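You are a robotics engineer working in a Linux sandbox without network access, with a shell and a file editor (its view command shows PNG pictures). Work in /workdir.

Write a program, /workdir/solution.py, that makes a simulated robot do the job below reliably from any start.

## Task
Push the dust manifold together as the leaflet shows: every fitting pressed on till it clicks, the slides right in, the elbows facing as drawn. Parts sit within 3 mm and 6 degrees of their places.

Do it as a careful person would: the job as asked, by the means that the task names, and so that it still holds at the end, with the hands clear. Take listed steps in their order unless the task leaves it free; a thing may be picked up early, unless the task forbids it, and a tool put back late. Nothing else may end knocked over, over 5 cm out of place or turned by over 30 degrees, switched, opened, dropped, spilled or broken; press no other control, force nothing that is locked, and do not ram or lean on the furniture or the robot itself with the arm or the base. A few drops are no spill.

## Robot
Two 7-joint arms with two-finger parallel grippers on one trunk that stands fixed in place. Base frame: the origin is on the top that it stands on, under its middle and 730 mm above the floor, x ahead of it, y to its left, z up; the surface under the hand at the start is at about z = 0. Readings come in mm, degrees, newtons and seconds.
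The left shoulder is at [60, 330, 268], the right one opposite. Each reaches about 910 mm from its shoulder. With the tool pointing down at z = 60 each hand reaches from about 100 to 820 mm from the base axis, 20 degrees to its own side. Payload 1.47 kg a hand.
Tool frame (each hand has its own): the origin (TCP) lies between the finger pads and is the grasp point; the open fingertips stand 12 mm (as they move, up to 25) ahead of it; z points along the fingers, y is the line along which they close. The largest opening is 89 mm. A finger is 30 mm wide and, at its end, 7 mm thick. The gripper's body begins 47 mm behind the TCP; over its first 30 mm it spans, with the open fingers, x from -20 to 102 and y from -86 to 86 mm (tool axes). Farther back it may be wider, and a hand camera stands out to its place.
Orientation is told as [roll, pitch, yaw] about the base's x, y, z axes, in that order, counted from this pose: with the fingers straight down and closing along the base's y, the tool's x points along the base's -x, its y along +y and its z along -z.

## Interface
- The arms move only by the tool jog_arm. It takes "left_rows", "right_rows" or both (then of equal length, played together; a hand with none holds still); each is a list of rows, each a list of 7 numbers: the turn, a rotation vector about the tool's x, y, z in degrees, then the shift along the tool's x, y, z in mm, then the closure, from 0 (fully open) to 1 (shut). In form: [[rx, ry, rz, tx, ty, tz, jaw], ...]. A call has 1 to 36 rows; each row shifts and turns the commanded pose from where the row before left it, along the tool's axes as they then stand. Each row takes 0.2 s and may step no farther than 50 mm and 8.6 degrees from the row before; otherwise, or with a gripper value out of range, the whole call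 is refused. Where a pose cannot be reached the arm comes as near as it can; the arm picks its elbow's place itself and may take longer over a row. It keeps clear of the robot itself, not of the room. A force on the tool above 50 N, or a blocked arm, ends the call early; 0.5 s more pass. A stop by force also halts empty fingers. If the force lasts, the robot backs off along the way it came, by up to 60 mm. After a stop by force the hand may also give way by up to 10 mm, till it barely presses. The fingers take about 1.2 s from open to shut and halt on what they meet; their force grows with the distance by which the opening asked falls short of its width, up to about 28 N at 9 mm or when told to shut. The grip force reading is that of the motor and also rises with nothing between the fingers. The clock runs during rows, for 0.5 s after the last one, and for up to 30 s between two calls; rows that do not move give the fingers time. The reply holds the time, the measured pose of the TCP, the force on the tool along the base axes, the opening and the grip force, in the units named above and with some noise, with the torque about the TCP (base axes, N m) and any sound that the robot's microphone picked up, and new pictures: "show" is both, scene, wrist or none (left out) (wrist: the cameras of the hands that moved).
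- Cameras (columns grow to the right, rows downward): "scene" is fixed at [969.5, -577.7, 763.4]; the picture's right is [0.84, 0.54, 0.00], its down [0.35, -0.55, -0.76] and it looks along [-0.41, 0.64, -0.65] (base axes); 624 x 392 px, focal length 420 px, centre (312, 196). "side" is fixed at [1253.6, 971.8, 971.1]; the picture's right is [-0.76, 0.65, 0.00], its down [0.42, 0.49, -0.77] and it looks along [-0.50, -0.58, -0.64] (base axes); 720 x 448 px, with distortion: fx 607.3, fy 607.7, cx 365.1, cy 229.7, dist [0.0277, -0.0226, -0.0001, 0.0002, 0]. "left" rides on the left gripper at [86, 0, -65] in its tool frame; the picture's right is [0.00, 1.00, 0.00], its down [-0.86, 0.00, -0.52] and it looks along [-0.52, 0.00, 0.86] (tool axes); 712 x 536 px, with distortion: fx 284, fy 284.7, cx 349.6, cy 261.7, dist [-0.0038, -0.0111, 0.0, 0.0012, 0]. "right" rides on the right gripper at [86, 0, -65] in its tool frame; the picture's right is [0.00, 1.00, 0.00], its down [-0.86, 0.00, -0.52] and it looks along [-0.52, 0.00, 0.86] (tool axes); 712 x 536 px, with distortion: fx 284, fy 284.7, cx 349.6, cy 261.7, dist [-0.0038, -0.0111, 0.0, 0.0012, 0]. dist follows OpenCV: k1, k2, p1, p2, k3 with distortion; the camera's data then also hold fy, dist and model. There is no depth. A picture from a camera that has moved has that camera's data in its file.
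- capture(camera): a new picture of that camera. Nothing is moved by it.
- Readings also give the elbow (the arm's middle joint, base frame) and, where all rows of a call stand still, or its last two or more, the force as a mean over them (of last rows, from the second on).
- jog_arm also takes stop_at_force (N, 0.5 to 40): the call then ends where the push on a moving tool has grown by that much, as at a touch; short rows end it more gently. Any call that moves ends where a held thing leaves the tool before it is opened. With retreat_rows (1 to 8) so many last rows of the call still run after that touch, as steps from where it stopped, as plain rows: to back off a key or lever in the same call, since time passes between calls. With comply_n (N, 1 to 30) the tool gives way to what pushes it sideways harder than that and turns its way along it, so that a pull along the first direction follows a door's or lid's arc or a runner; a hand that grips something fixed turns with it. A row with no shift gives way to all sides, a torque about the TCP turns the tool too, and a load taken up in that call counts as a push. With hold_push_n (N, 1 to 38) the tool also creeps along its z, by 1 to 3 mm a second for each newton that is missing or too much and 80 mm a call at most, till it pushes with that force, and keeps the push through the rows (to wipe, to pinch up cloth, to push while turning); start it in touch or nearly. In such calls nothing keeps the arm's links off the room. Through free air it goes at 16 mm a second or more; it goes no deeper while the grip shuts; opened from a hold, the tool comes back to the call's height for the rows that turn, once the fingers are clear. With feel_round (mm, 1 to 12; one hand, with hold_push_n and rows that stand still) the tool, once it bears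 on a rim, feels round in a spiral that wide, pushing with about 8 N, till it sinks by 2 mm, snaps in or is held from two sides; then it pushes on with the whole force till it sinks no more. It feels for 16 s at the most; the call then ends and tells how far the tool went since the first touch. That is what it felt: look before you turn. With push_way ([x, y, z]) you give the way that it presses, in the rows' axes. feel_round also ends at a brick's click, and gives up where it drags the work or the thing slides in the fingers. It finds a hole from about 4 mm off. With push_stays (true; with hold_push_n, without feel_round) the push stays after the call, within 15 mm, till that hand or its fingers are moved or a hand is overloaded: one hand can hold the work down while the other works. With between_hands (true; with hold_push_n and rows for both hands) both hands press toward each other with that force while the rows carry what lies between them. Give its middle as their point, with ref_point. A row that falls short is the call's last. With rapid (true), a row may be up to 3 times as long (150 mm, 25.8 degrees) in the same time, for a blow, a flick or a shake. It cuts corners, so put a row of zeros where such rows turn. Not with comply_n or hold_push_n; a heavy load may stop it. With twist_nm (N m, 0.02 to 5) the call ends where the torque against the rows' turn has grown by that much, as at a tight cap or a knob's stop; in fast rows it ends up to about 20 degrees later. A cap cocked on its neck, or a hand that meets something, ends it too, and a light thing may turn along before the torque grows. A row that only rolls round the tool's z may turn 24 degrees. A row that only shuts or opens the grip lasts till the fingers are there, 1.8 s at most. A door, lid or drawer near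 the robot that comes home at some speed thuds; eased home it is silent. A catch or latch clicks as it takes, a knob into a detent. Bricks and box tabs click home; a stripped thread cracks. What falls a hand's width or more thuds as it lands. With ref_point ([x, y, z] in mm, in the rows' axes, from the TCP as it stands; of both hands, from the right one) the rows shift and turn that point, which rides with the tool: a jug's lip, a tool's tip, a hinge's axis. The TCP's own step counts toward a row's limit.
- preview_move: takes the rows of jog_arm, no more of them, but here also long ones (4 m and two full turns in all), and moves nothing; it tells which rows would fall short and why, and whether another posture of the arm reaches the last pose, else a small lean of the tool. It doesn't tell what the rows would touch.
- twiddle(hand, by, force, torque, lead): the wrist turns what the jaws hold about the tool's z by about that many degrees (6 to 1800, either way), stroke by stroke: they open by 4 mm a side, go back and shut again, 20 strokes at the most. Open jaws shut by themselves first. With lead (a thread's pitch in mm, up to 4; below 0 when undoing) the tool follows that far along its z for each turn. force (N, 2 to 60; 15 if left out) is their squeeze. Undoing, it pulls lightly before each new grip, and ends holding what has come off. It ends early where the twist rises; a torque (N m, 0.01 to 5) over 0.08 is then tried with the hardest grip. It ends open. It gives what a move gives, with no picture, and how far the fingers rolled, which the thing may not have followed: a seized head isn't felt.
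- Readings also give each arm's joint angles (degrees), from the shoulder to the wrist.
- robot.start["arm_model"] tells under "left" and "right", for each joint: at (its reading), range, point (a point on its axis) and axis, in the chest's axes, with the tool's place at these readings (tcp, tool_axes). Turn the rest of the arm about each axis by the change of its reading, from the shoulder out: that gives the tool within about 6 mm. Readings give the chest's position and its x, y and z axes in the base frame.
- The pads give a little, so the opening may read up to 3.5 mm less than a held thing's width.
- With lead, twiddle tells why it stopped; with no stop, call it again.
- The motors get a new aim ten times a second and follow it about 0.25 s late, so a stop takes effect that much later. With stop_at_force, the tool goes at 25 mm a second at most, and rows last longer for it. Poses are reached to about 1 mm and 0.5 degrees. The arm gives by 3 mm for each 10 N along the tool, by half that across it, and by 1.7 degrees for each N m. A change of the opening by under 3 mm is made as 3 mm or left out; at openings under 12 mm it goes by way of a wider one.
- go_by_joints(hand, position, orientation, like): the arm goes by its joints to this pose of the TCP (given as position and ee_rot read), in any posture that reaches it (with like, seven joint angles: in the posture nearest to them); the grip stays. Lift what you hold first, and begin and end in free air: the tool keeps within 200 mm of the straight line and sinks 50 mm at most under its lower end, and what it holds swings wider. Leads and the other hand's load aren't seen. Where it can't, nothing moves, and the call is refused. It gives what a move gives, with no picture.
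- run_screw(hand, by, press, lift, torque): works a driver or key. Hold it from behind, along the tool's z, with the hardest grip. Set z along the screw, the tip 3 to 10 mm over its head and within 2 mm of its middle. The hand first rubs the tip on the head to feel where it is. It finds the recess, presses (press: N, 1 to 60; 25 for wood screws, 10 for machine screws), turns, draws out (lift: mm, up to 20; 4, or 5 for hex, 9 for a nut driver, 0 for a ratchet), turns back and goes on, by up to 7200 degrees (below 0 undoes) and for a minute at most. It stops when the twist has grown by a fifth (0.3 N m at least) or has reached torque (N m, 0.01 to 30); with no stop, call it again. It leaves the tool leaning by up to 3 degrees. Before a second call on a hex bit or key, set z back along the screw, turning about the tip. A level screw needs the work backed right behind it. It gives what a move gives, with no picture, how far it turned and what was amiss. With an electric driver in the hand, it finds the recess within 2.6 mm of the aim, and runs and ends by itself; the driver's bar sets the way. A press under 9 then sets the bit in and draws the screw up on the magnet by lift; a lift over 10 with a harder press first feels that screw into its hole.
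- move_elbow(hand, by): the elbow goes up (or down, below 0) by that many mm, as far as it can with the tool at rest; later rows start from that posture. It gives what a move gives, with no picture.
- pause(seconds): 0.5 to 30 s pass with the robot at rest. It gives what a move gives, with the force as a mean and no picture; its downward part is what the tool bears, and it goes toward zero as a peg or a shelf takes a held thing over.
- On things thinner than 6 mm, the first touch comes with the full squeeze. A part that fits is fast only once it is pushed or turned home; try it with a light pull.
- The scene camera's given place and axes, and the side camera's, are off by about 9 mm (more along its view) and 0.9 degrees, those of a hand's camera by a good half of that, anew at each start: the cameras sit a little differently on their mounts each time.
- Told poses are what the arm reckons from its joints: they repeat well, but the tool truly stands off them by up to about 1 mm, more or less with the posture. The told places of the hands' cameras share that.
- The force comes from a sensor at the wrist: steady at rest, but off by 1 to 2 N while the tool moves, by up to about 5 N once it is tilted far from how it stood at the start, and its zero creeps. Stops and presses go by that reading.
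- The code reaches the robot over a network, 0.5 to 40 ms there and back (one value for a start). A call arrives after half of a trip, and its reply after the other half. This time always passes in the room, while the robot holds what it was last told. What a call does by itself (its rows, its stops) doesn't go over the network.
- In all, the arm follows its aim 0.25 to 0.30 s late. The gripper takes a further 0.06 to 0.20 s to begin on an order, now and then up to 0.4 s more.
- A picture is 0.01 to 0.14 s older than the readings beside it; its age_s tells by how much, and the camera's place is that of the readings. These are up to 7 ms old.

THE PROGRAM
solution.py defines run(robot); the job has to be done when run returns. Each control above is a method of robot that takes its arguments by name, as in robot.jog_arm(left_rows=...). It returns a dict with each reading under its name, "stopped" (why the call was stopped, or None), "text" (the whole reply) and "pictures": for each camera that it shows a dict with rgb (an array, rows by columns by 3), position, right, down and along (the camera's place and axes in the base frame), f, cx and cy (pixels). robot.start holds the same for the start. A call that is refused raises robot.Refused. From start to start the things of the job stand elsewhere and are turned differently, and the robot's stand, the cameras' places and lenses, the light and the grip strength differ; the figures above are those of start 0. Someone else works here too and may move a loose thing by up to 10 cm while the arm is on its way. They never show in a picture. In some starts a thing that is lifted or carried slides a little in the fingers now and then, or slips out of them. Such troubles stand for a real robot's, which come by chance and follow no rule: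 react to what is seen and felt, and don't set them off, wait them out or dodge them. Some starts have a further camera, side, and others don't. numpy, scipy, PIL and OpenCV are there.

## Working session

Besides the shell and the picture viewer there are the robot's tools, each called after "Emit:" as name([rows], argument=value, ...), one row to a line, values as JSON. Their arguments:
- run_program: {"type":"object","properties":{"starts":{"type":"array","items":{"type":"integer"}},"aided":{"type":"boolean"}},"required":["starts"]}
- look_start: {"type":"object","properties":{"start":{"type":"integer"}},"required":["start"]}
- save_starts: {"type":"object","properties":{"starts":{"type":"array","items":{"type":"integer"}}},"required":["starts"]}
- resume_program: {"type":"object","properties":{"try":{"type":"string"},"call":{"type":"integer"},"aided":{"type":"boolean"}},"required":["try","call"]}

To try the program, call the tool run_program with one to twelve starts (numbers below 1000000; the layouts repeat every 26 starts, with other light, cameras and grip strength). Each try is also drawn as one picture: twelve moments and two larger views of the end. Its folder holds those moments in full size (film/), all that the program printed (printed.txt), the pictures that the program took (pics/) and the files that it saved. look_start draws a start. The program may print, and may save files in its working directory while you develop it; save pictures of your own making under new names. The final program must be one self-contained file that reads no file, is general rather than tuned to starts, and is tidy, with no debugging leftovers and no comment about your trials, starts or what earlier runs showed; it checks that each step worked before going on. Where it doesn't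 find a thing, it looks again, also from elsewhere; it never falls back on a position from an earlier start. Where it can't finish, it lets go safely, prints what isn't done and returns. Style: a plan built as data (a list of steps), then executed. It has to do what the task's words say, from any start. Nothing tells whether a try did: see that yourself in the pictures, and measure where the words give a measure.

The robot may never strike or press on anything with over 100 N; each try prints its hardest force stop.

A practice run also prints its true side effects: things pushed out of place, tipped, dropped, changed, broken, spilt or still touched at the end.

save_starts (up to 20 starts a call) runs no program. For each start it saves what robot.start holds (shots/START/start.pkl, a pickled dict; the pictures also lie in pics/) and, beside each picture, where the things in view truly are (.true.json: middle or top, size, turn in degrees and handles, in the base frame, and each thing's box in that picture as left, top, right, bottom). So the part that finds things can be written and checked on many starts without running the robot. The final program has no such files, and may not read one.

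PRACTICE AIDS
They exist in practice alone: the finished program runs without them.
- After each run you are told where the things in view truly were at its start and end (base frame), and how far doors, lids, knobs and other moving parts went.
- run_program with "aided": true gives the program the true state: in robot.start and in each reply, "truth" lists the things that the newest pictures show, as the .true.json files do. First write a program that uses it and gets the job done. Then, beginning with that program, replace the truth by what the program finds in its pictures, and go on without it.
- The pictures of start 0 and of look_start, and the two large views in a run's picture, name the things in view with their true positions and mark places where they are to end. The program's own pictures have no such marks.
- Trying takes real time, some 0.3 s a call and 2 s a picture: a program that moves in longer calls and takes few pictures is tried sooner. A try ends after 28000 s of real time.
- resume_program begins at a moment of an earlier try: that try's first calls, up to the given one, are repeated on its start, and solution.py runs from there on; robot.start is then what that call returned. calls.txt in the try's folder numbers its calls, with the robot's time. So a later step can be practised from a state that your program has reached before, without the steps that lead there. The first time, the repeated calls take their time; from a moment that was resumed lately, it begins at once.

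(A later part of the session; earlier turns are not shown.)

```bash
cd /workdir && cat src/i_plan.py
```

```text
# ---------------------------------------------------------------- choosing grips

PLAY, STAND_OFF, LIFT = 11.0, 65.0, 70.0


def hand_gaps(obstacles, tools, openings):
    """The gap between the gripper and the obstacles, for each pose of the tool and opening."""
    gaps = np.zeros(len(tools))
    for opening in np.unique(openings):
        which = openings == opening
        gaps[which] = obstacles.gap(carry_balls(tools[which], gripper_balls(opening)), enough=7)
    return gaps


def backed(tools, by):
    return tools @ pose(-by * Z)


class Grips:
    """The ways to hold a part: poses of the tool in the part's frame, with their widths and costs."""
    OFFSETS = [(13, 0, 0), (8, 0, .1), (3, 0, .9), (9, 6, .4), (9, -6, .4), (4, 7, 1.1), (4, -7, 1.1), (9, 11, 1), (9, -11, 1)]

    def __init__(self, part):
        tools, widths, costs = [], [], []
        for handle in part.handles:
            for across in np.array(handle.directions):
                first = unit(np.cross(across, np.cross(across, Z + 1e-3 * X)))
                ways = turn(np.arange(0, 360, 15)[:, None] * across) @ first
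                ways = ways[ways[:, 0] > -.01] if part.is_round else ways
                for sign, (depth, aside, cost) in product((1, -1), self.OFFSETS):
                    rotations = np.stack([np.cross(sign * across, ways), np.tile(sign * across, (len(ways), 1)), ways], -1)
                    tools.append(pose(handle.centre, rotations) @ pose((aside, 0, depth - fingertip(handle.width))))
                    widths += [handle.width] * len(ways)
                    costs += [handle.cost + cost] * len(ways)
        self.tools, self.widths, self.costs = np.vstack(tools), np.array(widths), np.array(costs)
        self.body, self.checked = Obstacles([replace(part, pose=np.eye(4))], floor=-1e3), np.zeros(len(costs), bool)
        self.regular = range(len(costs))

    def add(self, tool, width):
        """Takes in a further pose of the tool, which is used only where it is asked for by the index given back."""
        self.tools, self.widths = np.vstack([self.tools, tool[None]]), np.append(self.widths, width)
        self.costs, self.checked = np.append(self.costs, 0), np.append(self.checked, True)
        return len(self.costs) - 1

    def sound(self, which):
        """Which of these grips leave the fingers clear of the rest of the part, shut and on their way."""
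        new = np.unique(which[~self.checked[which]])
        self.checked[new] = True
        for back, wider, least in ((0, 2.6, 0), (0, PLAY, 1), (22, PLAY, 1), (44, PLAY, 1)):
            clear = hand_gaps(self.body, backed(self.tools[new], back), self.widths[new] + wider) > least
            self.costs[new[~clear]], new = np.inf, new[clear]
        return self.costs[which] < np.inf


@dataclass
class Hold:
    """One arm holding a part at one pose. The empty hand comes or goes backed off, the full one along the route."""
    arm: Arm
    grip: int
    at: np.ndarray
    tool: np.ndarray
    route: np.ndarray
    posture: np.ndarray
    empty_posture: np.ndarray
    full_posture: np.ndarray
    cost: float

    def make_way(self):
        self.arm.other.park(self.posture, self.empty_posture, self.full_posture)


@dataclass
class Move:
    """The holds through which a part goes: picked up, perhaps given and taken, and then seated or stood on the bench."""
    holds: list
    extra: float = 0.0
    seats: bool = True

    @property
    def cost(self):
        return self.extra + sum(hold.cost for hold in self.holds)


def cheapest(moves):
    return sorted(moves, key=lambda move: move.cost)[:1]


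class Planner:
    """Works out how a part gets from where it lies to its seat."""

    def __init__(self, bench, part):
        self.bench, self.part, self.grips = bench, part, Grips(part)

    def spins(self, frame):
        """The poses that count as the same; for a round part, one of them has its y level."""
        if not self.part.is_round:
            return frame[None]
        up = frame[2, :3] + 1e-6 * X
        return frame @ pose(rotation=turn((azimuth_of(up) + np.arange(0, 360, 15))[:, None] * Z))

    def misgivings(self, arm, tools):
        """A cost for poses of the tool where this arm has failed with the part, higher if it was turned alike."""
        return sum((np.linalg.norm(tools[:, :3, 3] - hold.tool[:3, 3], axis=1) < 80)
                   * (1 + 3 * (np.einsum("nij,ij->n", tools[:, :3, :3], hold.tool[:3, :3]) > 2.6))
                   for hold in self.part.failures if hold.arm is arm)

    def reachable(self, tools, route, tries):
        """For each arm, the postures at the grip, for the empty and for the full hand; their cost is infinite if out of reach."""
        for arm in self.bench.rig.arms:
            wrists = np.linalg.norm(tools[:, :3, 3] - 247 * tools[:, :3, 2] - arm.linkage.shoulder, axis=1)
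            which, costs = np.flatnonzero(wrists < 740), np.full(len(tools), np.inf)
            postures, hand = np.zeros((3, len(tools), 7)), rough_gripper_balls(45)
            if len(which):
                postures[0, which], costs[which] = arm.postures_for(tools[which], hand, least=6, tries=tries, touching=True)
            for i, ends in enumerate((tools, backed(tools, STAND_OFF), shifted(tools, route[-1]))):
                if len(which := np.flatnonzero(costs < np.inf)):
                    postures[i, which], reached = arm.linkage.solve(ends[which], postures[0, which], 8 if i else 1)
                    gaps = np.minimum(arm.clearance(postures[i, which], hand, touching=True), arm.leeway(postures[i, which]))
                    reached &= (abs(postures[i, which] - postures[0, which]).max(1) < 40) & (gaps > 6)
                    costs[which] += np.where(reached, arm.linkage.strain(postures[i, which]) / 3 + np.maximum(1 - gaps / 22, 0), np.inf)
            yield arm, postures, costs

    def holds(self, poses, route, lean, grips=None, tries=4):
        """The best hold for each arm and grip, over some poses of the part, with the tool at most so far from upright."""
        grips = np.array(sorted(set(self.grips.regular if grips is None else grips)), int)
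        at, grip = (index.ravel() for index in np.meshgrid(np.arange(len(poses)), grips))
        tools = poses[at] @ self.grips.tools[grip]
        leans = angle_between(tools[:, :3, 2], -Z)
        costs = np.where(leans < lean, self.grips.costs[grip] / 2 + 2.5 * (leans / lean) ** 2, np.inf)
        order = np.argsort(costs + np.random.default_rng(0).uniform(0, 1.5, len(costs)))[:np.isfinite(costs).sum()]
        obstacles, best, kept = self.bench.rig.obstacles, {}, 0
        for start in range(0, len(order), 600):
            batch = order[start:start + 600]
            batch = batch[self.grips.sound(grip[batch])]
            gaps = np.full(len(batch), np.inf)
            stations = [(0, 0 * Z, PLAY), (0, 0 * Z, 2), (30, 0 * Z, PLAY), (STAND_OFF, 0 * Z, PLAY)]
            for back, shift, wider in stations + [(0, shift, 2) for shift in route]:
                placed = shifted(backed(tools[batch], back), shift)
                gaps = np.minimum(gaps, hand_gaps(obstacles, placed, self.grips.widths[grip[batch]] + wider))
                batch, gaps = batch[gaps > .7], gaps[gaps > .7]
            for arm, postures, strains in self.reachable(tools[batch], route, tries):
                totals = costs[batch] + strains / 2 + 3 * (1 - gaps / 7) ** 2 + self.misgivings(arm, tools[batch])
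                for i, total, *three in zip(batch, totals, *postures):
                    if total < getattr(best.get((arm, grip[i])), "cost", np.inf):
                        best[arm, grip[i]] = Hold(arm, grip[i], poses[at[i]], tools[i], route, *three, total)
            kept += len(batch)
            if kept > 1200 and best:
                break
        return sorted(best.values(), key=lambda hold: hold.cost)

    def on_bench(self, poses, grips=None, tries=4):
        return self.holds(poses, np.array([.5, 1])[:, None] * LIFT * Z, 65, grips, tries)

    def on_seat(self, grips=None):
        seat = self.bench.seat_of(self.part)
        route = np.array([.3, .6, 1])[:, None] * LIFT * Z
        if self.part.kind == "slide":
            out = -(2 * self.part.radius + 20) * seat[:3, 1]
            route = np.array([out / 2, out, out + 45 * Z])
        return self.holds(self.spins(seat), route, 100, grips)

    def carries(self, picks, ends):
        """The cheapest move in which one hand takes the part all the way, as a list of none or one."""
        ends = {(hold.arm, hold.grip): hold for hold in ends}
        moves = [Move([hold, ends[hold.arm, hold.grip]]) for hold in picks if (hold.arm, hold.grip) in ends]
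        return cheapest(moves)

    def varied(self, holds, count):
        """The best holds, with no more than two of any one orientation of the grip."""
        kept, seen = [], Counter()
        for hold in holds:
            key = hold.arm, self.grips.widths[hold.grip], tuple(np.round(self.grips.tools[hold.grip, :3, 1:3].ravel() * 2.5))
            seen[key] += 1
            if seen[key] <= 2:
                kept.append(hold)
        return kept[:count]

    def gaps_between_hands(self, given, taken, spin):
        """For one grip and each of several others, how near the two grippers come as the part changes hands."""
        tools, widths = inverse(self.grips.tools[given]) @ spin @ self.grips.tools[taken], self.grips.widths[taken]
        gaps, width = np.full(len(taken), np.inf), self.grips.widths[given]
        stations = [(0, 2, 0, 2), (0, 2, 0, PLAY), (0, PLAY, 0, 2)]
        stations += [station for back in (20, 45) for station in ((0, 2, back, PLAY), (back, PLAY, 0, 2))]
        for giver_back, giver_wider, taker_back, taker_wider in stations:
            giver = gripper_balls(width + giver_wider) - [0, 0, giver_back, 0]
            for i in np.flatnonzero(gaps > 2):
                taker = carry_balls(backed(tools[i], taker_back), gripper_balls(widths[i] + taker_wider))
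                gaps[i] = min(gaps[i], gap_between(taker, giver))
        return gaps

    def meeting(self, pick, end, spin):
        """The giver's and the taker's hold where they can meet, low over the bench; None if there is no such place."""
        grips = self.grips.tools[pick.grip], spin @ self.grips.tools[end.grip]
        things = [thing.middle for thing in (self.bench.chamber, *self.bench.boards)]
        spots = np.array([(a + b) / 2 * (X + Y) + height * Z for a, b in combinations_with_replacement(things, 2)
                          for height in (130, 200, 280)])
        chance = np.random.default_rng(0)
        poses = pose(chance.choice(spots, 12000), Rotation.random(12000, chance).as_matrix()) @ pose(-self.part.shape.middle)
        costs = poses[:, 2, 3] / 150
        for hold, grip in zip((pick, end), grips):
            tools = poses @ grip
            wrists = tools[:, :3, 3] - 247 * tools[:, :3, 2] - hold.arm.linkage.shoulder
            costs += (angle_between(tools[:, :3, 2], -Z) / 75) ** 4 + np.maximum(abs(np.linalg.norm(wrists, axis=1) - 480) - 120, 0) / 60
            costs += angle_between(tools[:, :3, 2] - Z / 2, wrists * (X + Y) - 400 * Z) / 70
        order = np.argsort(costs)[:120]
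        poses, costs, holds = poses[order], costs[order] / 2, []
        for hold, grip in zip((pick, end), grips):
            tools, hand = poses @ grip, rough_gripper_balls(self.grips.widths[hold.grip] + PLAY)
            there, strains = hold.arm.postures_for(tools, hand, least=15, tries=4)
            away, reached = hold.arm.linkage.solve(backed(tools, STAND_OFF), there, 8)
            costs += np.where(reached & (hold.arm.clearance(away, hand) > 15), strains / 2, np.inf) + self.misgivings(hold.arm, tools)
            holds.append([Hold(hold.arm, hold.grip, tool @ inverse(self.grips.tools[hold.grip]), tool, None, *postures, 0)
                          for tool, *postures in zip(tools, there, away, there)])
        for i in np.argsort(costs)[:np.isfinite(costs).sum()]:
            giver, taker = holds[0][i], holds[1][i]
            gaps = [gap_between(a.arm.linkage.balls(posture)[1], b.arm.balls(b.full_posture))
                    for a, b in ((giver, taker), (taker, giver)) for posture in (a.full_posture, a.empty_posture)]
            if min(gaps) > 20:
                return replace(giver, cost=costs[i] / 2), taker
        return None

    def handovers(self, picks, ends):
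        """The cheapest move in which the part changes hands in the air, as a list of none or one."""
        pairs = []
        spins = pose(rotation=turn(np.arange(0, 360 if self.part.is_round else 1, 90)[:, None] * Z))
        for arm in self.bench.rig.arms:
            takers = self.varied([hold for hold in ends if hold.arm is not arm], 60 // len(spins))
            for pick, spin in product(self.varied([hold for hold in picks if hold.arm is arm], 70 // len(spins)), spins):
                gaps = self.gaps_between_hands(pick.grip, [hold.grip for hold in takers], spin)
                pairs += [(pick.cost + end.cost + max(7 - gap, 0) / 2, pick, end, spin) for end, gap in zip(takers, gaps) if gap > 2]
        moves, tried = [], Counter()
        for cost, pick, end, spin in sorted(pairs, key=lambda pair: pair[0]):
            tried.update([id(pick), id(end)])
            if max(tried[id(pick)], tried[id(end)]) <= 2 and len(moves) < 3 and tried["meetings"] < 14:
                tried["meetings"] += 1
                if met := self.meeting(pick, end, spin):
                    moves.append(Move([pick, *met, end], cost - pick.cost - end.cost + 1))
        return cheapest(moves)

    def stands(self, near, *lays):
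        """For a few free spots near the given points, the poses in which the part stands there upright, then as in some poses."""
        for rotation in (frame[:3, :3] for frame in (np.eye(4), *lays)):
            spots, room = self.bench.free_spots(self.part, rotation)
            costs = np.maximum(cdist(spots, near), 420).max(1) / 70 - np.minimum(room, 75) / 25
            for _ in range(min(5, len(spots))):
                spot = spots[costs.argmin()]
                costs += np.maximum(90 - np.linalg.norm(spots - spot, axis=1), 0)
                yield resting(self.part.shape, yawed([rotation], 30), spot[None])

    def relays(self, picks, seats, way):
        """The cheapest move that stands the part where one hand can take it on to its seat, as a list of none or one."""
        takers = [seats[0].arm] + ([picks[0].arm] if way == self.carries else self.bench.rig.arms)
        for poses in self.stands([arm.linkage.shoulder for arm in takers]):
            stood = self.on_bench(poses, [hold.grip for hold in picks] if way == self.carries else None)
            for move in way(picks, stood):
                onward = self.carries(self.on_bench(self.spins(move.holds[-1].at), [hold.grip for hold in seats]), seats)
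                if onward:
                    return [replace(move, extra=move.extra + onward[0].cost + 1, seats=False)]
        return []

    def presses(self):
        """The holds in which the fingertips bear on the seated part from straight above."""
        crown = self.part.crown
        rotations = [np.transpose([np.cross(across, -Z), across, -Z]) for way in np.array(crown.directions) for across in (way, -way)]
        grips = [self.grips.add(backed(pose(crown.centre, rotation), fingertip(crown.width)), crown.width) for rotation in rotations]
        return self.holds(self.spins(self.bench.seat_of(self.part)), [STAND_OFF * Z], 10, grips)

    def picks(self, without=None):
        """The holds that take the part from where it is; the postures are searched harder if none is found at once."""
        self.bench.rig.obstacles = Obstacles([thing for thing in self.bench.solids(but=self.part) if thing is not without])
        poses = self.spins(self.part.pose)
        return self.on_bench(poses) or self.on_bench(poses, tries=40)

    def in_the_way(self):
        """The loose parts close by, first those without which the part is easiest to pick up."""
        cloud = cKDTree(carry(self.part.pose, self.part.shape.cloud))
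        gaps = {other: cloud.query(carry(other.pose, other.shape.hull))[0].min() for other in self.bench.loose}
        near = [other for other, gap in gaps.items() if other is not self.part and gap < 45]
        return sorted(near, key=lambda other: min([hold.cost for hold in self.picks(other)], default=20 + gaps[other]))

    def aside(self):
        """The cheapest move of the part to a free spot, or None."""
        picks = self.picks()
        for poses in self.stands([picks[0].arm.linkage.shoulder], picks[0].at) if picks else ():
            for move in self.carries(picks, self.on_bench(poses, [hold.grip for hold in picks])):
                return replace(move, seats=False)
        return None

    def next_move(self):
        """The best move of the part toward its seat, or None."""
        picks = self.picks()
        if not picks:
            return None
        moves = self.carries(picks, self.on_seat([hold.grip for hold in picks]))
        seats = [] if moves and moves[0].cost < 6 else self.on_seat()
        for search, worth in ((lambda: self.relays(picks, seats, self.carries), 6), (lambda: self.handovers(picks, seats), 7),
                              (lambda: self.relays(picks, seats, self.handovers), 13)):
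            if seats and not (moves and moves[0].cost < worth):
                moves = cheapest(moves + search())
        return moves[0] if moves else None
```

```bash
cd /workdir && cat src/j_job.py
```

```text
# ---------------------------------------------------------------- handling a part

def difference(part, a, b):
    """By how many mm and degrees two poses of a part differ."""
    change = inverse(a) @ b
    angle = angle_between(change[:3, 2], Z) if part.is_round else np.linalg.norm(rotvec_of(change[:3, :3]))
    return np.linalg.norm(carry(change, part.shape.middle) - part.shape.middle), angle


def spun_like(part, seat):
    """The seat, which for a round part is turned about its axis as the part is."""
    return pose(seat[:3, 3], swing(part.pose[:3, 2], seat[:3, 2]) @ part.pose[:3, :3]) if part.is_round else seat


class Fitter:
    """Takes one part to its seat. While a hand holds it, its grasp is its pose in that tool's frame."""

    def __init__(self, bench, part):
        self.bench, self.rig, self.part = bench, bench.rig, part
        self.planner = Planner(bench, part)
        self.grips, self.holder, self.grasp, self.width, self.lay = self.planner.grips, None, None, None, None
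        self.trouble = f"the {part.name} does not go home"

    @property
    def held(self):
        tool = self.holder.tool
        return replace(self.part, pose=tool @ self.grasp, stiffness=PINCHED, axes=tool[:3, :3], in_shadow=True)

    def pictures(self, *arms):
        return self.bench.balanced([arm.look() for arm in arms])

    def refit(self, part, views, others, margin=.08):
        """A fit that keeps near the part's pose, unless one farther off is better borne out by a margin."""
        near = best_fits(part, [part.pose], views, others, CLOSING_IN)[0]
        far = near if near[0] > .55 else self.bench.fit_near(part, views, others)
        return far if far[0] > max(near[0], SURE) + margin else near

    def sighting(self, arm, expected):
        """The part's pose as the hand that is about to take it sees it."""
        views, others = self.pictures(arm), self.bench.things(but=self.part)
        if views[0].sees(carry(expected, self.part.shape.hull), others).mean() < .35:
            return expected
        sureness, fit = self.refit(replace(self.part, pose=expected, stiffness=KNOWN, in_shadow=True), views, others)
        shift, angle = difference(self.part, expected, fit.pose)
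        if sureness < DOUBTFUL or shift > 5 or angle > 8:
            raise Halt(f"the {self.part.name} is not where it was")
        return fit.pose

    def take(self, hold):
        """Closes a hand on the part, coming up to it gently; gives the force that the free hand read."""
        arm, width = hold.arm, self.grips.widths[hold.grip]
        arm.open_to(width + PLAY)
        arm.go(backed(hold.tool, STAND_OFF), hold.empty_posture)
        seen, zero = self.sighting(arm, hold.at), arm.force
        tool = seen @ self.grips.tools[hold.grip]
        arm.follow([backed(tool, back) for back in (45, 25, 10, 0)], 6)
        if np.linalg.norm(arm.tool[:3, 3] - tool[:3, 3]) < 3.5:
            arm.open_to(0)
        if not -4.5 < arm.opening - width < 4:
            self.withdraw(arm, width)
            raise Halt(f"the {self.part.name} could not be gripped")
        self.holder, self.grasp, self.width = arm, inverse(arm.tool) @ seen, width
        return zero

    def withdraw(self, arm, width, tool=None):
        """Opens a hand and backs it off, from where it is or from a pose close by."""
        arm.load = NO_BALLS
        arm.open_to(width + PLAY)
        if tool is not None:
            arm.retreat(tool)
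        arm.retreat(backed(arm.aim, STAND_OFF))

    def release(self, tool=None):
        arm, self.part.pose, self.holder = self.holder, self.held.pose, None
        self.withdraw(arm, self.width, tool)

    def notice_loss(self):
        """Where the fingers have shut on nothing, the part is looked for under them from now on."""
        if self.holder and self.holder.opening < min(self.width - 8, 10):
            under = self.held.middle * (X + Y)
            self.part.pose = resting(self.part.shape, self.held.pose[None, :3, :3], (under + self.bench.floor_at(under) * Z)[None])[0]
            self.holder.load, self.holder = NO_BALLS, None
            return True
        return False

    def check_grasp(self, *helpers):
        """Sees how the part sits in the fingers now, and with a helper's camera also where its seat is; gives the seat."""
        if self.notice_loss():
            raise Halt(f"the {self.part.name} slipped out of the fingers")
        arm, views, others = self.holder, self.pictures(self.holder, *filter(None, helpers)), self.bench.things(but=self.part)
        manifold = self.bench.manifold_in(views, self.held) if helpers else self.bench.chamber
        fit = self.refit(self.held, views, others, .08 / len(views))[1]
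        if len(views) > 1:
            refine([manifold, fit], views, (1.4, 1, .7, .5), [manifold, fit, self.bench.leaflet], also=views[1:])
        self.grasp = inverse(arm.tool) @ fit.pose
        arm.load = balls_at(14 * np.unique(np.round(carry(self.grasp, self.part.shape.cloud) / 14), axis=0), 11)
        return spun_like(fit, self.bench.seat_of(self.part, manifold))

    def pick_up(self, hold):
        """Takes the part and lifts it, after a light pull has shown that it is free."""
        arm, self.rig.obstacles = hold.arm, self.bench.obstacles()
        hold.make_way()
        zero = self.take(hold)
        start, self.lay = arm.aim, self.held.pose
        arm.move(shifted(start, 4 * Z), step=2)
        self.part.held_fast = (zero - arm.force)[2] > 4.5
        if self.part.held_fast:
            arm.move(start)
            self.release()
            raise Halt(f"the {self.part.name} does not come free")
        self.part.pose, self.rig.obstacles = None, self.bench.obstacles(but=self.part)
        arm.move(shifted(start, LIFT * Z), step=7)
        self.check_grasp()

    def carry_to(self, at, near):
        """Takes the part through free air to a pose, with the arm near a given posture."""
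        arm, tool = self.holder, at @ inverse(self.grasp)
        (posture,), (reached,) = arm.linkage.solve(tool[None], near[None])
        arm.go(tool, posture if reached else None)

    def hand_over(self, given, taken):
        self.carry_to(given.at, given.full_posture)
        self.check_grasp()
        giver, width = self.holder, self.width
        shift, angle = difference(self.part, self.grasp, inverse(self.grips.tools[given.grip]))
        if shift > 8 or angle > 15:
            raise Halt(f"the {self.part.name} has slid in the fingers")
        self.take(replace(taken, at=self.held.pose @ inverse(given.at) @ taken.at))
        self.withdraw(giver, width)
        self.check_grasp()
        giver.park()

    def as_held(self, find_holds):
        """The best hold of the arm that has the part, with the grip as it truly is; None if there is none."""
        holds = find_holds([self.grips.add(inverse(self.grasp), self.width)])
        return next((hold for hold in holds if hold.arm is self.holder), None)

    def set_down(self, hold):
        hold.make_way()
        self.carry_to(shifted(hold.at, LIFT * Z), hold.full_posture)
        self.check_grasp()
        self.holder.move(shifted(hold.at, 8 * Z) @ inverse(self.grasp), step=3, stop_at_force=5)
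        self.holder.feel_along(-26 * Z, 3, step=1)
        self.release()

    def call_helper(self, seat):
        """Brings the other hand to where its camera sees the held part from another side; None if it gets nowhere."""
        arm, part, tool = self.holder, self.held, seat @ inverse(self.grasp)
        arm.claim = np.vstack([carry_balls(backed(tool, back), rough_gripper_balls(self.width + PLAY)) for back in (0, STAND_OFF)])
        rays = Shape.SIGHTS[abs(Shape.SIGHTS[:, 2] + .5) < .35]
        points, body = carry(part.pose, evenly(part.shape.creases, 40)), arm.outline()
        merits = np.sin(np.radians(angle_between(rays, part.middle - carry(arm.tool, HAND_CAMERA[:3, 3]))))
        merits *= 1.5 + rays[:, :2] @ unit((part.middle - arm.other.linkage.shoulder)[:2]) / 2
        for i, eye in enumerate(part.middle - 210 * rays):
            hidden = cut_by_balls(points, eye, body)
            for thing in (self.bench.chamber, self.bench.leaflet):
                hidden |= thing.shape.hides(carry(inverse(thing.pose), points), carry(inverse(thing.pose), eye))
            merits[i] *= 1 - hidden.mean()
        rays = rays[np.argsort(-merits)]
        there = arm.other.aim_at(part.middle, rays[:12], 210) or arm.other.aim_at(part.middle, rays[:24], 300)
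        arm.claim = NO_BALLS
        return arm.other if there else None

    def line_up(self, helper, offset):
        """Brings the part close to its seat shifted by an offset in the chamber's axes; gives the seat."""
        for _ in range(3):
            seat = self.check_grasp(helper)
            goal = shifted(seat, self.bench.chamber.pose[:3, :3] @ offset)
            shift, angle = difference(self.part, self.held.pose, goal)
            if np.linalg.norm((goal - self.held.pose)[:2, 3]) > 20 or angle > 15:
                raise Halt(f"the {self.part.name} or its seat has moved")
            self.holder.follow([goal @ inverse(self.grasp)], 5)
            if shift < 3.5 and angle < 3:
                break
        return seat

    def press_on(self, helper):
        """Sets the held part on its stub and pushes it down until it clicks or starts to slide in the fingers."""
        arm = self.holder
        for feeling in (False, False, True, True):
            seat = self.line_up(helper, (STUB + 12) * Z)
            start, zero, tool = arm.aim, arm.force, seat @ inverse(self.grasp)
            if not arm.follow([shifted(tool, (STUB + above) * Z) for above in (8, 5, 2.5)], 4, step=1.5):
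                arm.feel_along(-(STUB + 1) * Z, 4, step=1)
            arm.ease(-Z, shifted(tool, -2.5 * Z), 5, zero, step=1)
            if feeling and (arm.tool - tool)[2, 3] > STUB - 4:
                arm.press(-Z, 10, feel_round=3)
            miss = (arm.tool - tool)[:3, 3]
            if miss[2] < STUB - 4 and np.linalg.norm(miss[:2]) < 4:
                if np.linalg.norm(inverse(self.grasp)[:2, 3]) < self.part.shape.high[1] + 4:
                    arm.ease(-Z, shifted(tool, -2.5 * Z), 30, zero, step=2.5)
                if self.rig.clicks or difference(self.part, self.check_grasp(helper), self.held.pose)[0] < 6:
                    return shifted(arm.aim, max((tool - arm.tool)[2, 3], 0) * Z)
            arm.retreat(shifted(arm.aim, (start - arm.aim)[2, 3] * Z))
        raise Halt(f"the {self.part.name} does not go on to its stub")

    def slide_in(self, helper):
        """Feeds the held slide into its slot and pushes it to its stop, too lightly to move the chamber."""
        arm, travel = self.holder, 2 * self.part.radius + 20
        for error in (0 * Z, 0 * Z, 1.5 * X, -1.5 * X, 1.2 * Z, -1.2 * Z, 3 * X, -3 * X):
            seat = self.line_up(helper, error - travel * Y)
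            zero, inward, tool = arm.force, seat[:3, 1], shifted(seat, seat[:3, :3] @ error) @ inverse(self.grasp)
            arm.follow([shifted(tool, (ahead - travel) * inward) for ahead in (2, 4.5)], 3, step=1.2)
            arm.ease(inward, shifted(tool, 1.5 * inward), 4.5, zero, step=1.5)
            short = (tool - arm.tool)[:3, 3] @ inward
            if short < 7:
                return arm.aim
            arm.retreat(shifted(arm.aim, (short - travel) * inward))
        raise Halt(f"the {self.part.name} does not go into its slot")

    def seat(self, planned):
        """Puts the held part on its seat and lets it go there; gives pictures of how it sits."""
        arm, hold, sliding = self.holder, self.as_held(self.planner.on_seat), self.part.kind == "slide"
        if hold is None and difference(self.part, self.grasp, inverse(self.grips.tools[planned.grip]))[0] > 3:
            raise Halt(f"the {self.part.name} has slid in the fingers")
        hold = hold or planned
        hold.make_way()
        self.carry_to(shifted(hold.at, hold.route[-1]), hold.full_posture)
        start = shifted(hold.at, hold.route[1] if sliding else (STUB + 12) * Z)
        above = arm.aim
        try:
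            arm.move(start @ inverse(self.grasp), step=4, stop_at_force=5)
            helper, self.rig.clicks = self.call_helper(hold.at), 0
            slack = self.slide_in(helper) if sliding else self.press_on(helper)
        except Halt:
            arm.retreat(shifted(arm.aim, (above - arm.aim)[2, 3] * Z))
            raise
        self.release(slack)
        return self.pictures(arm, *filter(None, [helper]))

    def push_on(self):
        """Takes a slide that is part way in its slot by its knob, and pushes it on to its stop."""
        picks = self.planner.picks()
        if not picks:
            raise Halt(f"no hand gets at the {self.part.name}")
        arm, self.rig.obstacles = picks[0].arm, self.bench.obstacles()
        picks[0].make_way()
        zero, seat = self.take(picks[0]), self.bench.seat_of(self.part)
        arm.ease(seat[:3, 1], shifted(seat, 2 * seat[:3, 1]) @ inverse(self.grasp), 5, zero, step=1.5)
        self.release()

    def press_home(self):
        """Bears on the part from above with the fingertips; a slide is squeezed against the back of its gate."""
        self.rig.obstacles = self.bench.obstacles(but=self.part)
        holds = self.planner.presses()
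        if not holds:
            raise Halt(f"no hand can bear on the {self.part.name}")
        hold, arm, self.rig.obstacles = holds[0], holds[0].arm, self.bench.obstacles()
        hold.make_way()
        arm.open_to(self.part.crown.width)
        arm.go(backed(hold.tool, STAND_OFF), hold.empty_posture)
        tool = shifted(hold.tool, (self.part.pose - hold.at)[:3, 3] * (X + Y) / 2)
        tool = inverse(self.bench.chamber.pose) @ tool
        tool, start, zero = self.bench.manifold_in(self.pictures(arm), self.part).pose @ tool, arm.aim, arm.force
        arm.follow([backed(tool, back) for back in (40, 20, 8)], 5)
        if arm.tool[2, 3] - tool[2, 3] < 10:
            arm.feel_along(-8 * Z, 4, step=1)
            if self.part.kind == "slide":
                arm.open_to(2 * self.part.radius + 32)
                self.part.held_fast = 35 < arm.opening - 2 * self.part.radius < 38.7
                arm.open_to(self.part.crown.width)
            else:
                arm.ease(-Z, shifted(tool, -5 * Z), 38, zero, step=2.5)
        arm.retreat(start)

    def inspect(self, views):
        """Corrects the pose of the part at its seat; gives its offset in the seat's axes, and by what angle it is off."""
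        manifold = self.bench.manifold_in(views, self.part)
        seat = self.bench.seat_of(self.part, manifold)
        starts = [spun_like(self.part, seat), manifold.pose @ inverse(self.bench.chamber.pose) @ self.part.pose]
        fit = best_fits(replace(self.part, stiffness=KNOWN, in_shadow=True), starts, views, [manifold], CLOSING_IN)[0][1]
        sureness, fit = self.refit(fit, views, [manifold])
        if sureness < DOUBTFUL and not self.rig.clicks:
            raise Halt(f"the {self.part.name} is not seen on its seat")
        self.part.pose = self.bench.chamber.pose @ inverse(manifold.pose) @ (fit.pose if sureness > DOUBTFUL else seat)
        return self.offset()

    def offset(self):
        seat = self.bench.seat_of(self.part)
        return carry(inverse(seat), self.part.middle) - self.part.shape.middle, difference(self.part, seat, self.part.pose)[1]

    def is_started(self):
        """Whether the part stands on its stub, or has its blade in its slot."""
        (x, y, z), angle = self.offset()
        if self.part.kind == "slide":
            return np.hypot(x, z) < 5 and -2 * self.part.radius - 12 < y < 4 and angle < 10
        return np.hypot(x, y) < 4 and abs(z) < 8 and angle < 7

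    def finish(self, views):
        """Checks the part on its seat and presses it home where it isn't yet; tells whether it is."""
        sliding = self.part.kind == "slide"
        for pressed in range(4 if sliding else 3):
            if pressed:
                self.push_on() if sliding and self.offset()[0][1] < -8 else self.press_home()
                ahead = azimuth_of(self.part.middle - self.bench.nearest_arms(self.part.middle)[0].linkage.shoulder)
                views = self.bench.look_closely(self.part.middle, [ahead - 55, ahead + 55])
            offset, _ = self.inspect(views)
            if self.rig.clicks and not sliding:
                return True
            if not self.is_started():
                return False
            if self.part.held_fast and np.linalg.norm(offset) < 3 or sliding and offset[1] > -1.2:
                return True
        return False

    def let_go(self):
        """Puts a part that is still in a hand on a free spot: upright, as it lay or as it hangs; or else on what is under it."""
        if self.notice_loss() or self.holder is None:
            return
        self.rig.obstacles = self.bench.obstacles(but=self.part)
        stands = list(self.planner.stands([self.holder.linkage.shoulder], self.lay, pose(rotation=TOOL_DOWN) @ self.grasp))
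        for drop, poses in product((0, 14), stands):
            hold = self.as_held(lambda grips: self.planner.on_bench(shifted(poses, drop * Z), grips))
            with suppress(Halt):
                if hold:
                    self.set_down(hold)
            if self.notice_loss() or self.holder is None:
                return
        self.holder.follow([shifted(self.holder.tool, -down * Z) for down in np.arange(10, self.held.middle[2], 10)], 4)
        self.release()

    def carry_out(self, move):
        """Makes a move; tells whether the part is home after it. Whatever happens, the hands are empty afterward."""
        try:
            self.pick_up(hold := move.holds[0])
            if len(move.holds) > 2:
                self.hand_over(move.holds[1], hold := move.holds[2])
            hold = move.holds[-1]
            if not move.seats:
                self.set_down(hold)
            return move.seats and self.finish(self.seat(hold))
        except Halt as halt:
            self.trouble = str(halt)
            self.part.failures.append(hold)
            self.let_go()
            return False

    def make_room(self):
        """Puts aside a part that keeps the fingers from this one; tells whether there was such a part."""
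        for other in self.planner.in_the_way():
            mover = Fitter(self.bench, other)
            self.bench.locate(other)
            if move := mover.planner.aside():
                mover.carry_out(move)
                return True
        return False

    def fit(self):
        self.rig.clicks = 0
        for _ in range(8):
            views = self.bench.locate(self.part)
            if self.is_started():
                if self.finish(views):
                    return self.bench.fix(self.part)
                if self.part.kind == "slide" and self.is_started():
                    break
            known = self.part.kind != "gate" or self.bench.find_slot(self.part, views)
            move = self.planner.next_move() if known else self.planner.aside()
            if move is None and not self.make_room():
                raise Halt(f"the hands find no way to take the {self.part.name} to its seat")
            if move and self.carry_out(move):
                return self.bench.fix(self.part)
        raise Halt(self.trouble)


# ---------------------------------------------------------------- the plan

@dataclass
class Step:
    """What to do, with which part, and in which of the leaflet's pictures."""
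    picture: int
    action: str
    part: str = ""


def make_plan():
    colours = "blue", "yellow", "red"
    return [Step(1, "survey"), Step(2, "fit", "adaptor"), Step(2, "fit", "cap"),
            *(Step(3, "fit", f"{colour} gate") for colour in colours),
            *(Step(4, "fit", f"{colour} slide") for colour in colours),
            *(Step(5, "fit", f"{SIZES[colour]} riser") for colour in colours),
            *(Step(6, "fit", f"{SIZES[colour]} elbow") for colour in colours),
            Step(7, "stand_clear")]


class Job:
    def __init__(self, robot):
        self.rig = Rig(robot)
        self.bench, self.surveyed = Bench(self.rig), False

    def survey(self, _):
        self.bench.take_stock(self.bench.first_look() + self.bench.tour())
        self.surveyed = True

    def fit(self, step):
        part = self.bench.parts[step.part]
        if not self.surveyed:
            raise Halt("the bench has not been made out")
        if part.mate and not self.bench.parts[part.mate].fitted:
            raise Halt(f"the {part.mate} is not on")
        Fitter(self.bench, part).fit()

    def stand_clear(self, _):
        self.rig.obstacles = self.bench.obstacles()
        for arm in self.rig.arms:
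            arm.park()

    def trouble_with(self, step):
        try:
            getattr(self, step.action)(step)
        except Halt as halt:
            return str(halt)
        return None


def run(robot):
    job, undone = Job(robot), []
    for _, steps in groupby(make_plan(), lambda step: step.picture):
        put_off = [step for step in steps if job.trouble_with(step)]
        undone += [(step, trouble) for step in put_off if (trouble := job.trouble_with(step))]
    for step, trouble in undone:
        print(f"Not done: {step.action} {step.part}: {trouble}")
    if not undone:
        print("The manifold is complete.")
```

```bash
cd /workdir && cat src/f_vision.py src/g_find.py
```

```text
# ---------------------------------------------------------------- pictures

class Camera:
    """A camera, how it sits compared with what is told of it, and its latest cast of colour and brightness."""
    stiffness, damping = (0,) * 6, (.05, .05, .05, 3, 3, 3)

    def __init__(self, name):
        self.name, self.mount, self.cast = name, np.eye(4), np.zeros(3)

    def nudge(self, change):
        self.mount = self.mount @ twist(np.zeros(3), change)


class View:
    """A picture, the camera that took it and how much of it the robot covered."""
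    BORDER, HEADINGS = 80, 8
    stiffness, damping = STEADY, DAMPING

    def __init__(self, picture, camera, robot_balls):
        self.picture, self.camera, self.robot_balls = picture, camera, robot_balls
        axes = np.transpose([picture["right"], picture["down"], picture["along"]])
        self.told = pose(picture["position"], Rotation.from_matrix(axes).as_matrix())
        self.focal = np.array([picture["f"], picture.get("fy", picture["f"])], float)
        self.centre = np.array([picture["cx"], picture["cy"]], float)
        self.size = np.array(picture["rgb"].shape[1::-1])
        self.lens = [float(k) for k in picture.get("dist", np.zeros(5))]
        self.image = cv2.GaussianBlur(np.sqrt(picture["rgb"].astype(np.float32) / 255), (0, 0), .7)
        self.cast, self.covered_for, self.covered, self.cue_maps = camera.cast, None, None, {}

    @property
    def pose(self):
        return self.told @ self.camera.mount

    @property
    def eye(self):
        return self.pose[:3, 3]

    def nudge(self, change):
        self.told = self.pose @ twist(np.zeros(3), change) @ inverse(self.camera.mount)

    def local(self, points):
        return carry(inverse(self.pose), points)

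    def pixels(self, local):
        """Where points in the camera's frame appear; those behind it land far outside the picture."""
        depth = np.maximum(local[..., 2], 1e-3)
        x, y = np.clip(local[..., 0] / depth, -50, 50), np.clip(local[..., 1] / depth, -50, 50)
        k1, k2, p1, p2, k3 = self.lens
        square = np.minimum(x * x + y * y, 1.3 * float(np.sum((self.size / 2 / self.focal) ** 2)))
        grown = 1 + square * (k1 + square * (k2 + square * k3)) + 2 * np.clip(p1 * y + p2 * x, -.1, .1)
        return np.stack([x * grown + p2 * square, y * grown + p1 * square], -1) * self.focal + self.centre

    def project(self, points):
        return self.pixels(self.local(points))

    def scale_at(self, point):
        """Pixels to a mm."""
        return self.focal[0] / max(self.local(point)[2], 30)

    @property
    def cover(self):
        """For each pixel, the depth at which the robot blocks it."""
        if self.covered_for is not self.camera.mount:
            self.covered_for, self.covered = self.camera.mount, np.full(self.size[::-1], np.inf, np.float32)
            local, radii = self.local(self.robot_balls[:, :3]), self.robot_balls[:, 3]
            pixels, depths = self.pixels(local), local[:, 2]
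            for i in np.argsort(-depths):
                if depths[i] > 1.5 * radii[i] and abs(pixels[i]).max() < 2000:
                    radius = self.focal[0] * radii[i] * np.linalg.norm(local[i]) / depths[i] ** 2
                    cv2.circle(self.covered, np.round(pixels[i]).astype(int).tolist(), int(radius) + 3, depths[i], -1)
        return self.covered

    def sees(self, points, things=()):
        """Which of the points are in the picture and hidden neither by the robot nor by the things."""
        local, eye = self.local(points), self.eye
        pixels = self.pixels(local)
        seen = np.all((pixels > 4) & (pixels < self.size - 5), axis=1) & (local[:, 2] > 20)
        seen[seen] = self.cover[tuple(pixels[seen, ::-1].astype(int).T)] > local[seen, 2]
        rays = unit(points - eye)
        for thing in things:
            off = thing.middle - eye
            near = seen & (off @ off - (rays @ off) ** 2 < thing.shape.radius ** 2)
            if near.any():
                back = inverse(thing.pose)
                seen[near] = ~thing.shape.hides(carry(back, points[near]), carry(back, eye))
        return seen

    def tones(self):
        """The three measures by which paints are told apart, for each pixel."""
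        red, green, blue = cv2.split(np.log(cv2.GaussianBlur(self.picture["rgb"], (0, 0), .8).astype(np.float32) + 8))
        return np.dstack([red - green, green - blue, (red + green + blue) / 3])

    def balance(self, things):
        """Takes out the picture's cast of colour and brightness, by the bare wood and the grey boards in it."""
        tones, casts = self.tones(), [np.tile(self.camera.cast, (20, 1))]
        for thing, (name, tone) in product(things, (("wood", (.21, .29, 5.15)), ("grey", (0, -.01, 4.7)))):
            points = carry(thing.pose, thing.shape.painted(name)[::20])
            columns, rows = np.round(self.project(points[self.sees(points, things)])).astype(int).T
            casts.append(tones[rows, columns] - tone)
        casts = np.vstack(casts)
        self.cast = self.camera.cast = np.median(casts[abs(casts[:, :2]).max(1) < .15], 0)
        self.cue_maps = {}
        self.__dict__.pop("paints", None)

    @cached_property
    def paints(self):
        """For each paint and pixel, from 0 to 255, how well the two agree."""
        measures = list(zip(cv2.split(self.tones() - self.cast.astype(np.float32)), (.04, .04, .2)))
        return np.stack([(255 * np.prod([np.clip(.5 + np.minimum(value - low, high - value) / (2 * softness), 0, 1)
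                                         for (value, softness), (low, high) in zip(measures, ranges)], 0)).astype(np.uint8)
                         for ranges in PAINTS.values()])

    @cached_property
    def edges(self):
        """For each heading and pixel, from 0 to 255, how clearly an edge runs that way."""
        dx, dy = (cv2.Sobel(self.image, cv2.CV_32F, *order, scale=1 / 8) for order in ((1, 0), (0, 1)))
        xx, yy, xy = (cv2.GaussianBlur(cv2.transform(a * b, np.ones((1, 3))), (0, 0), .8)
                      for a, b in ((dx, dx), (dy, dy), (dx, dy)))
        energy = xx + yy
        energy += .016 ** 2 + .3 * cv2.GaussianBlur(energy, (0, 0), 2.5)
        angles = 2 * np.pi * np.arange(self.HEADINGS) / self.HEADINGS
        return np.stack([(255 * np.maximum((yy - xx) * float(np.cos(a)) - 2 * xy * float(np.sin(a)), 0) / energy).astype(np.uint8)
                         for a in angles])

    def cues(self, slack):
        """Half-size maps of the evidence for each heading of edge within so many pixels, and for each paint."""
        if slack not in self.cue_maps:
            disc = cv2.getStructuringElement(cv2.MORPH_ELLIPSE, (2 * slack + 1, 2 * slack + 1))
            edges = np.stack([cv2.GaussianBlur(cv2.dilate(edge, disc)[::2, ::2].astype(np.float32), (0, 0), .3 * slack)
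                              for edge in self.edges])
            edges -= cv2.GaussianBlur(edges.mean(0), (0, 0), 1.5 * slack)
            maps = np.vstack([edges / 2, self.paints[:, ::2, ::2] * np.float32(.4) - 60]) * np.isinf(self.cover[::2, ::2])
            self.cue_maps[slack] = np.pad(maps.astype(np.int8), [(0, 0)] + 2 * [(self.BORDER, self.BORDER)])
        return self.cue_maps[slack]

    def nearest_edges(self, pixels, normals, widths):
        """How far along each normal the likeliest edge lies, and how far it can be trusted."""
        reach = np.ceil(2.5 * widths.max() + 1)
        offsets = np.arange(-reach, reach + .1, .5)
        lines = (pixels[:, None] + offsets[:, None] * normals[:, None]).astype(np.float32)
        along = normals[:, None, ::-1].astype(np.float32) * np.float32([1.2, -1.2])
        left, right = (cv2.remap(self.image, lines + aside, None, cv2.INTER_LINEAR, borderMode=cv2.BORDER_REPLICATE)
                       for aside in (along, -along))
        middle = (left + right) / 2
        slope = np.linalg.norm(middle[:, 2:] - middle[:, :-2], axis=2)
        skew = np.linalg.norm((left - right)[:, 2:-2], axis=2) / 2.4
        before, peak, after, offsets = slope[:, :-2], slope[:, 1:-1], slope[:, 2:], offsets[2:-2]
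        trust = (peak >= before) * (peak > after) * peak ** 2 / (peak ** 2 + .018 ** 2 + 6 * skew ** 2)
        trust = trust * np.exp(-.5 * (offsets / widths[:, None]) ** 2)
        best = np.arange(len(pixels)), trust.argmax(1)
        bend = np.minimum(before[best] - 2 * peak[best] + after[best], -1e-9)
        return offsets[best[1]] + np.clip(.25 * (before[best] - after[best]) / bend, -.5, .5), trust[best]

    def measure(self, thing, others, slack, count):
        """For the thing's visible edge points: where they are, how a shift moves them, the misses and the trust."""
        points, tangents = thing.shape.edges(carry(inverse(thing.pose), self.eye), count)
        points, tangents = carry(thing.pose, points), tangents @ thing.pose[:3, :3].T
        seen = self.sees(points, others)
        points, tangents = points[seen], tangents[seen]
        if not len(points):
            return points, points, np.zeros(0), np.zeros(0)
        pixels, *nudged = self.project(points + np.vstack([np.zeros(3), np.eye(3)])[:, None] * .01)
        rates = np.stack(nudged - pixels, 1) / .01
        normals = unit(np.einsum("ni,nij->nj", tangents, rates))[:, ::-1] * [1, -1]
        widths = np.clip(slack * self.focal[0] / self.local(points)[:, 2], .9, 14)
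        misses, trust = self.nearest_edges(pixels, normals, widths)
        return points, np.einsum("nij,nj->ni", rates, normals) / widths[:, None], misses / widths, trust


def refine(things, views, slacks, others=(), count=400, also=()):
    """Moves the things, and also some cameras on their mounts or single views, until the edges meet those seen."""
    owners = [*things, *also]
    block = {owner: slice(6 * i, 6 * i + 6) for i, owner in enumerate(owners)}
    stiffness, damping = (np.concatenate([getattr(owner, name) for owner in owners]) for name in ("stiffness", "damping"))
    moved = np.zeros(len(damping))
    for slack in slacks:
        rates, misses, trusts = [], [], []
        for thing, view in product(things, views):
            points, pulls, miss, trust = view.measure(thing, [t for t in others if t is not thing], slack, count)
            rate = np.zeros((len(points), len(damping)))
            for owner in block.keys() & {thing, view, view.camera}:
                pivot, axes = (thing.middle, thing.axes) if owner is thing else (view.eye, -view.pose[:3, :3])
                rate[:, block[owner]] = np.hstack([pulls @ axes, np.radians(np.cross(points - pivot, pulls)) @ axes])
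            rates.append(rate), misses.append(miss), trusts.append(trust)
        rates, misses, trusts = np.vstack(rates), np.concatenate(misses), np.concatenate(trusts)
        change, spring = np.zeros(len(damping)), stiffness * min(.7 / slack, 1) ** 2
        for _ in range(5):
            weighted = rates.T * trusts / (1 + (misses - rates @ change) ** 2 / .6) ** 2
            change = np.linalg.solve(weighted @ rates + np.diag(spring + damping), weighted @ misses - spring * moved)
        moved += change
        for owner in owners:
            owner.nudge(change[block[owner]])


def support(thing, views, others=(), slack=.5):
    """From 0 to 1, how well the views bear out a thing's edges and paint; what cannot be seen earns little."""
    others = [other for other in others if other is not thing]
    edges, paints = [np.full(25, .25)], [np.full(5, .5)]
    for view in views:
        edges.append(view.measure(thing, others, slack, 300)[3])
        points, paint = thing.shape.skin(carry(inverse(thing.pose), view.eye), 80)
        points = carry(thing.pose, points)
        seen = view.sees(points, others)
        columns, rows = np.round(view.project(points[seen])).astype(int).T
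        paints.append(view.paints[paint[seen], rows, columns] / 255)
    return np.concatenate(edges).mean() * np.concatenate(paints).mean() ** (.15 if thing.in_shadow else .5)


def scan(shape, poses, shifts, views, slack):
    """Shifts each pose to where the shape's sketch suits the views best; gives the poses and their scores."""
    scores = np.zeros((len(poses), len(shifts)), np.float32)
    for view in views:
        maps = view.cues(int(np.clip(round(slack * view.scale_at(carry(poses, shape.middle).mean(0))), 1, 8)))
        height, width = maps.shape[1:]
        for start in range(0, len(poses), 250):
            frames = inverse(view.pose) @ poses[start:start + 250]
            edges, tangents, skin, paints = shape.sketch(unit(inverse(frames)[:, :3, 3] - shape.middle))
            pixels = view.pixels(carry(frames, np.hstack([edges, skin])))
            ahead = view.pixels(carry(frames, edges + tangents)) - pixels[:, :edges.shape[1]]
            headings = np.round(azimuth_of(ahead) * view.HEADINGS / 180).astype(int) % view.HEADINGS
            spots = np.clip(pixels / 2 + view.BORDER + .5, view.BORDER / 2, np.subtract((width, height), view.BORDER / 2 + 1))
            spots = spots.astype(int) @ (1, width) + np.hstack([headings, paints + view.HEADINGS]) * height * width
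            middles = carry(frames, shape.middle)[:, None]
            moves = (view.pixels(middles + shifts @ view.pose[:3, :3]) - view.pixels(middles)) / 2
            moves = np.round(np.clip(moves, -view.BORDER / 2, view.BORDER / 2)).astype(int) @ (1, width)
            cells = spots.astype(np.int32)[..., None] + moves.astype(np.int32)[:, None]
            scores[start:start + 250] += maps.ravel().take(cells).sum(1, dtype=np.int16)
    return shifted(poses, shifts[scores.argmax(1)]), scores.max(1) / (shape.SKETCH_EDGES + shape.SKETCH_SKIN) / len(views)


def distinct(shape, poses, scores, count, apart):
    """The best poses that differ from each other by so many mm."""
    corners = carry(poses, shape.middle + .6 * (shape.high - shape.low) * np.vstack([np.eye(3), -np.eye(3)]))
    scores, chosen = scores.copy(), []
    while len(chosen) < count and np.isfinite(scores.max()):
        chosen.append(scores.argmax())
        scores[np.linalg.norm(corners - corners[chosen[-1]], axis=2).mean(1) < apart] = -np.inf
    return chosen


# ---------------------------------------------------------------- finding things

CLOSING_IN = 3, 2.5, 2, 1.4, 1, .7


def grid(xs, ys, zs=(0,)):
    return np.stack(np.meshgrid(xs, ys, zs), -1).reshape(-1, 3).astype(float)


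def yawed(rotations, step, span=360):
    """Each of the rotations, turned about the vertical in steps."""
    return (turn(np.arange(0, span, step)[:, None] * Z)[:, None] @ np.asarray(rotations)).reshape(-1, 3, 3)


def resting(shape, rotations, spots):
    """Poses in which the shape, turned each way, has its middle over each spot and its lowest point on it."""
    places = -rotations @ shape.middle
    places[:, 2] = -(rotations[:, 2] @ shape.hull.T).min(1)
    return pose(places + spots[:, None], rotations).reshape(-1, 4, 4)


def best_fits(thing, poses, views, others, slacks, count=200):
    """Copies of the thing fitted from each of the poses, with their support, the best first."""
    fits = []
    for start in poses:
        fit = replace(thing, pose=start)
        refine([fit], views, slacks, others, count)
        fits.append((support(fit, views, others, slacks[-1]), fit))
    return sorted(fits, key=lambda pair: -pair[0])


def fits_of_large(thing, rotations, centre, reach, views, others, known=()):
    """The likeliest poses of a large thing within reach of a point on the bench, with those thought of before."""
    steps = np.arange(-reach // 60, reach // 60 + 1) * 60
    spots = grid(steps, steps)
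    spots = spots[np.linalg.norm(spots, axis=1) < reach] + centre * (X + Y)
    shifts = grid(np.arange(-25, 26, 10), np.arange(-25, 26, 10))
    poses, scores = scan(thing.shape, resting(thing.shape, rotations, spots), shifts, views, 9)
    return best_fits(thing, [*known, *poses[distinct(thing.shape, poses, scores, 10, 25)]], views, others, (12, 8, 6, 4, 3))


def stances(part):
    """Orientations spread over all that look different."""
    if part.is_round:
        return np.stack([swing(Z, axis) for axis in np.vstack([Z, -Z, level(np.arange(0, 360, 10)), spread(260)])])
    tilts = np.stack([swing(up, Z) for up in np.vstack([np.eye(3), -np.eye(3), spread(120)])])
    return yawed(tilts[azimuth_of(tilts[:, 2]) % 360 < 360 / part.sides], 15)


def look_alikes(part):
    """A part's pose, and those with its ends swapped, which can be mistaken for it."""
    flips = [X - Z] if part.kind == "elbow" else [X] if part.is_round else [X, Y]
    return [part.pose] + [part.pose @ turned_about(part.shape.middle, 180 * unit(axis)) for axis in flips]


def overlaps(a, b):
    """Whether two things, where they are thought to be, take up the same room."""
    if np.linalg.norm(a.middle - b.middle) > a.shape.radius + b.shape.radius:
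        return False
    a, b = sorted((a, b), key=lambda thing: thing.shape.radius)
    apart = b.shape.tree.query(carry(inverse(b.pose) @ a.pose, evenly(a.shape.points, 150)), distance_upper_bound=4)[0]
    return np.isfinite(apart).mean() > .3


def views_of(point, views, others, count):
    """The views that show a point best, from directions that differ."""
    views = [view for view in views if view.sees(point[None], others)[0]]
    rays = unit([view.eye - point for view in views]).reshape(-1, 3)
    merits, chosen = np.array([min(view.scale_at(point), 1.6) * view.local(point)[2] / np.linalg.norm(view.eye - point)
                               for view in views]), []
    for _ in range(min(count, len(views))):
        chosen.append(merits.argmax())
        merits *= np.minimum(angle_between(rays, rays[chosen[-1]]) / 40, 1)
    return [views[i] for i in dict.fromkeys(chosen)]


def votes(points, views, others=()):
    """For each paint and point, from 0 to 1, how far the views agree that the point has that paint."""
    sums, weights = np.zeros((len(PAINTS), len(points)), np.float32), np.full(len(points), .7)
    for view in views:
        seen = view.sees(points, others)
        columns, rows = np.round(view.project(points[seen])).astype(int).T
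        weight = np.minimum((350 / np.linalg.norm(points[seen] - view.eye, axis=1)) ** 3, 1.5)
        sums[:, seen] += view.paints[:, rows, columns] * weight / 255
        weights[seen] += weight
    return sums / weights


def dip(profile):
    """How far a profile sinks between higher values on both sides."""
    return (np.minimum(np.maximum.accumulate(profile), np.maximum.accumulate(profile[::-1])[::-1]) - profile).max()


def slot_shade(gate, view, others):
    """How many pixels high a view shows the side of a gate where its slot should be, and how dark a band runs along it."""
    r = gate.radius
    face = carry(gate.pose, grid([*np.linspace(-.8, .8, 9) * r, -r - 5.2, r + 5.2], [-r - 8], np.linspace(16.5, 26.7, 18)))
    pixels, seen = view.project(face).reshape(11, 18, 2).astype(np.float32), view.sees(face, others).reshape(11, 18).all(1)
    if seen[:9].sum() < 4 or not seen[9:].any() or angle_between(view.eye - face.mean(0), -gate.pose[:3, 1]) > 78:
        return 0.0, 0.0
    light = 2 * np.log(cv2.remap(view.image, pixels, None, cv2.INTER_LINEAR).max(2) + .02)
    middle, margins = np.median(light[:9][seen[:9]], 0), light[9:][seen[9:]].mean(0)
    height = abs(np.linalg.det([unit(pixels[8, 9] - pixels[0, 9]), pixels[4, -1] - pixels[4, 0]]))
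    return height, min(dip(middle), dip(middle - margins))
```

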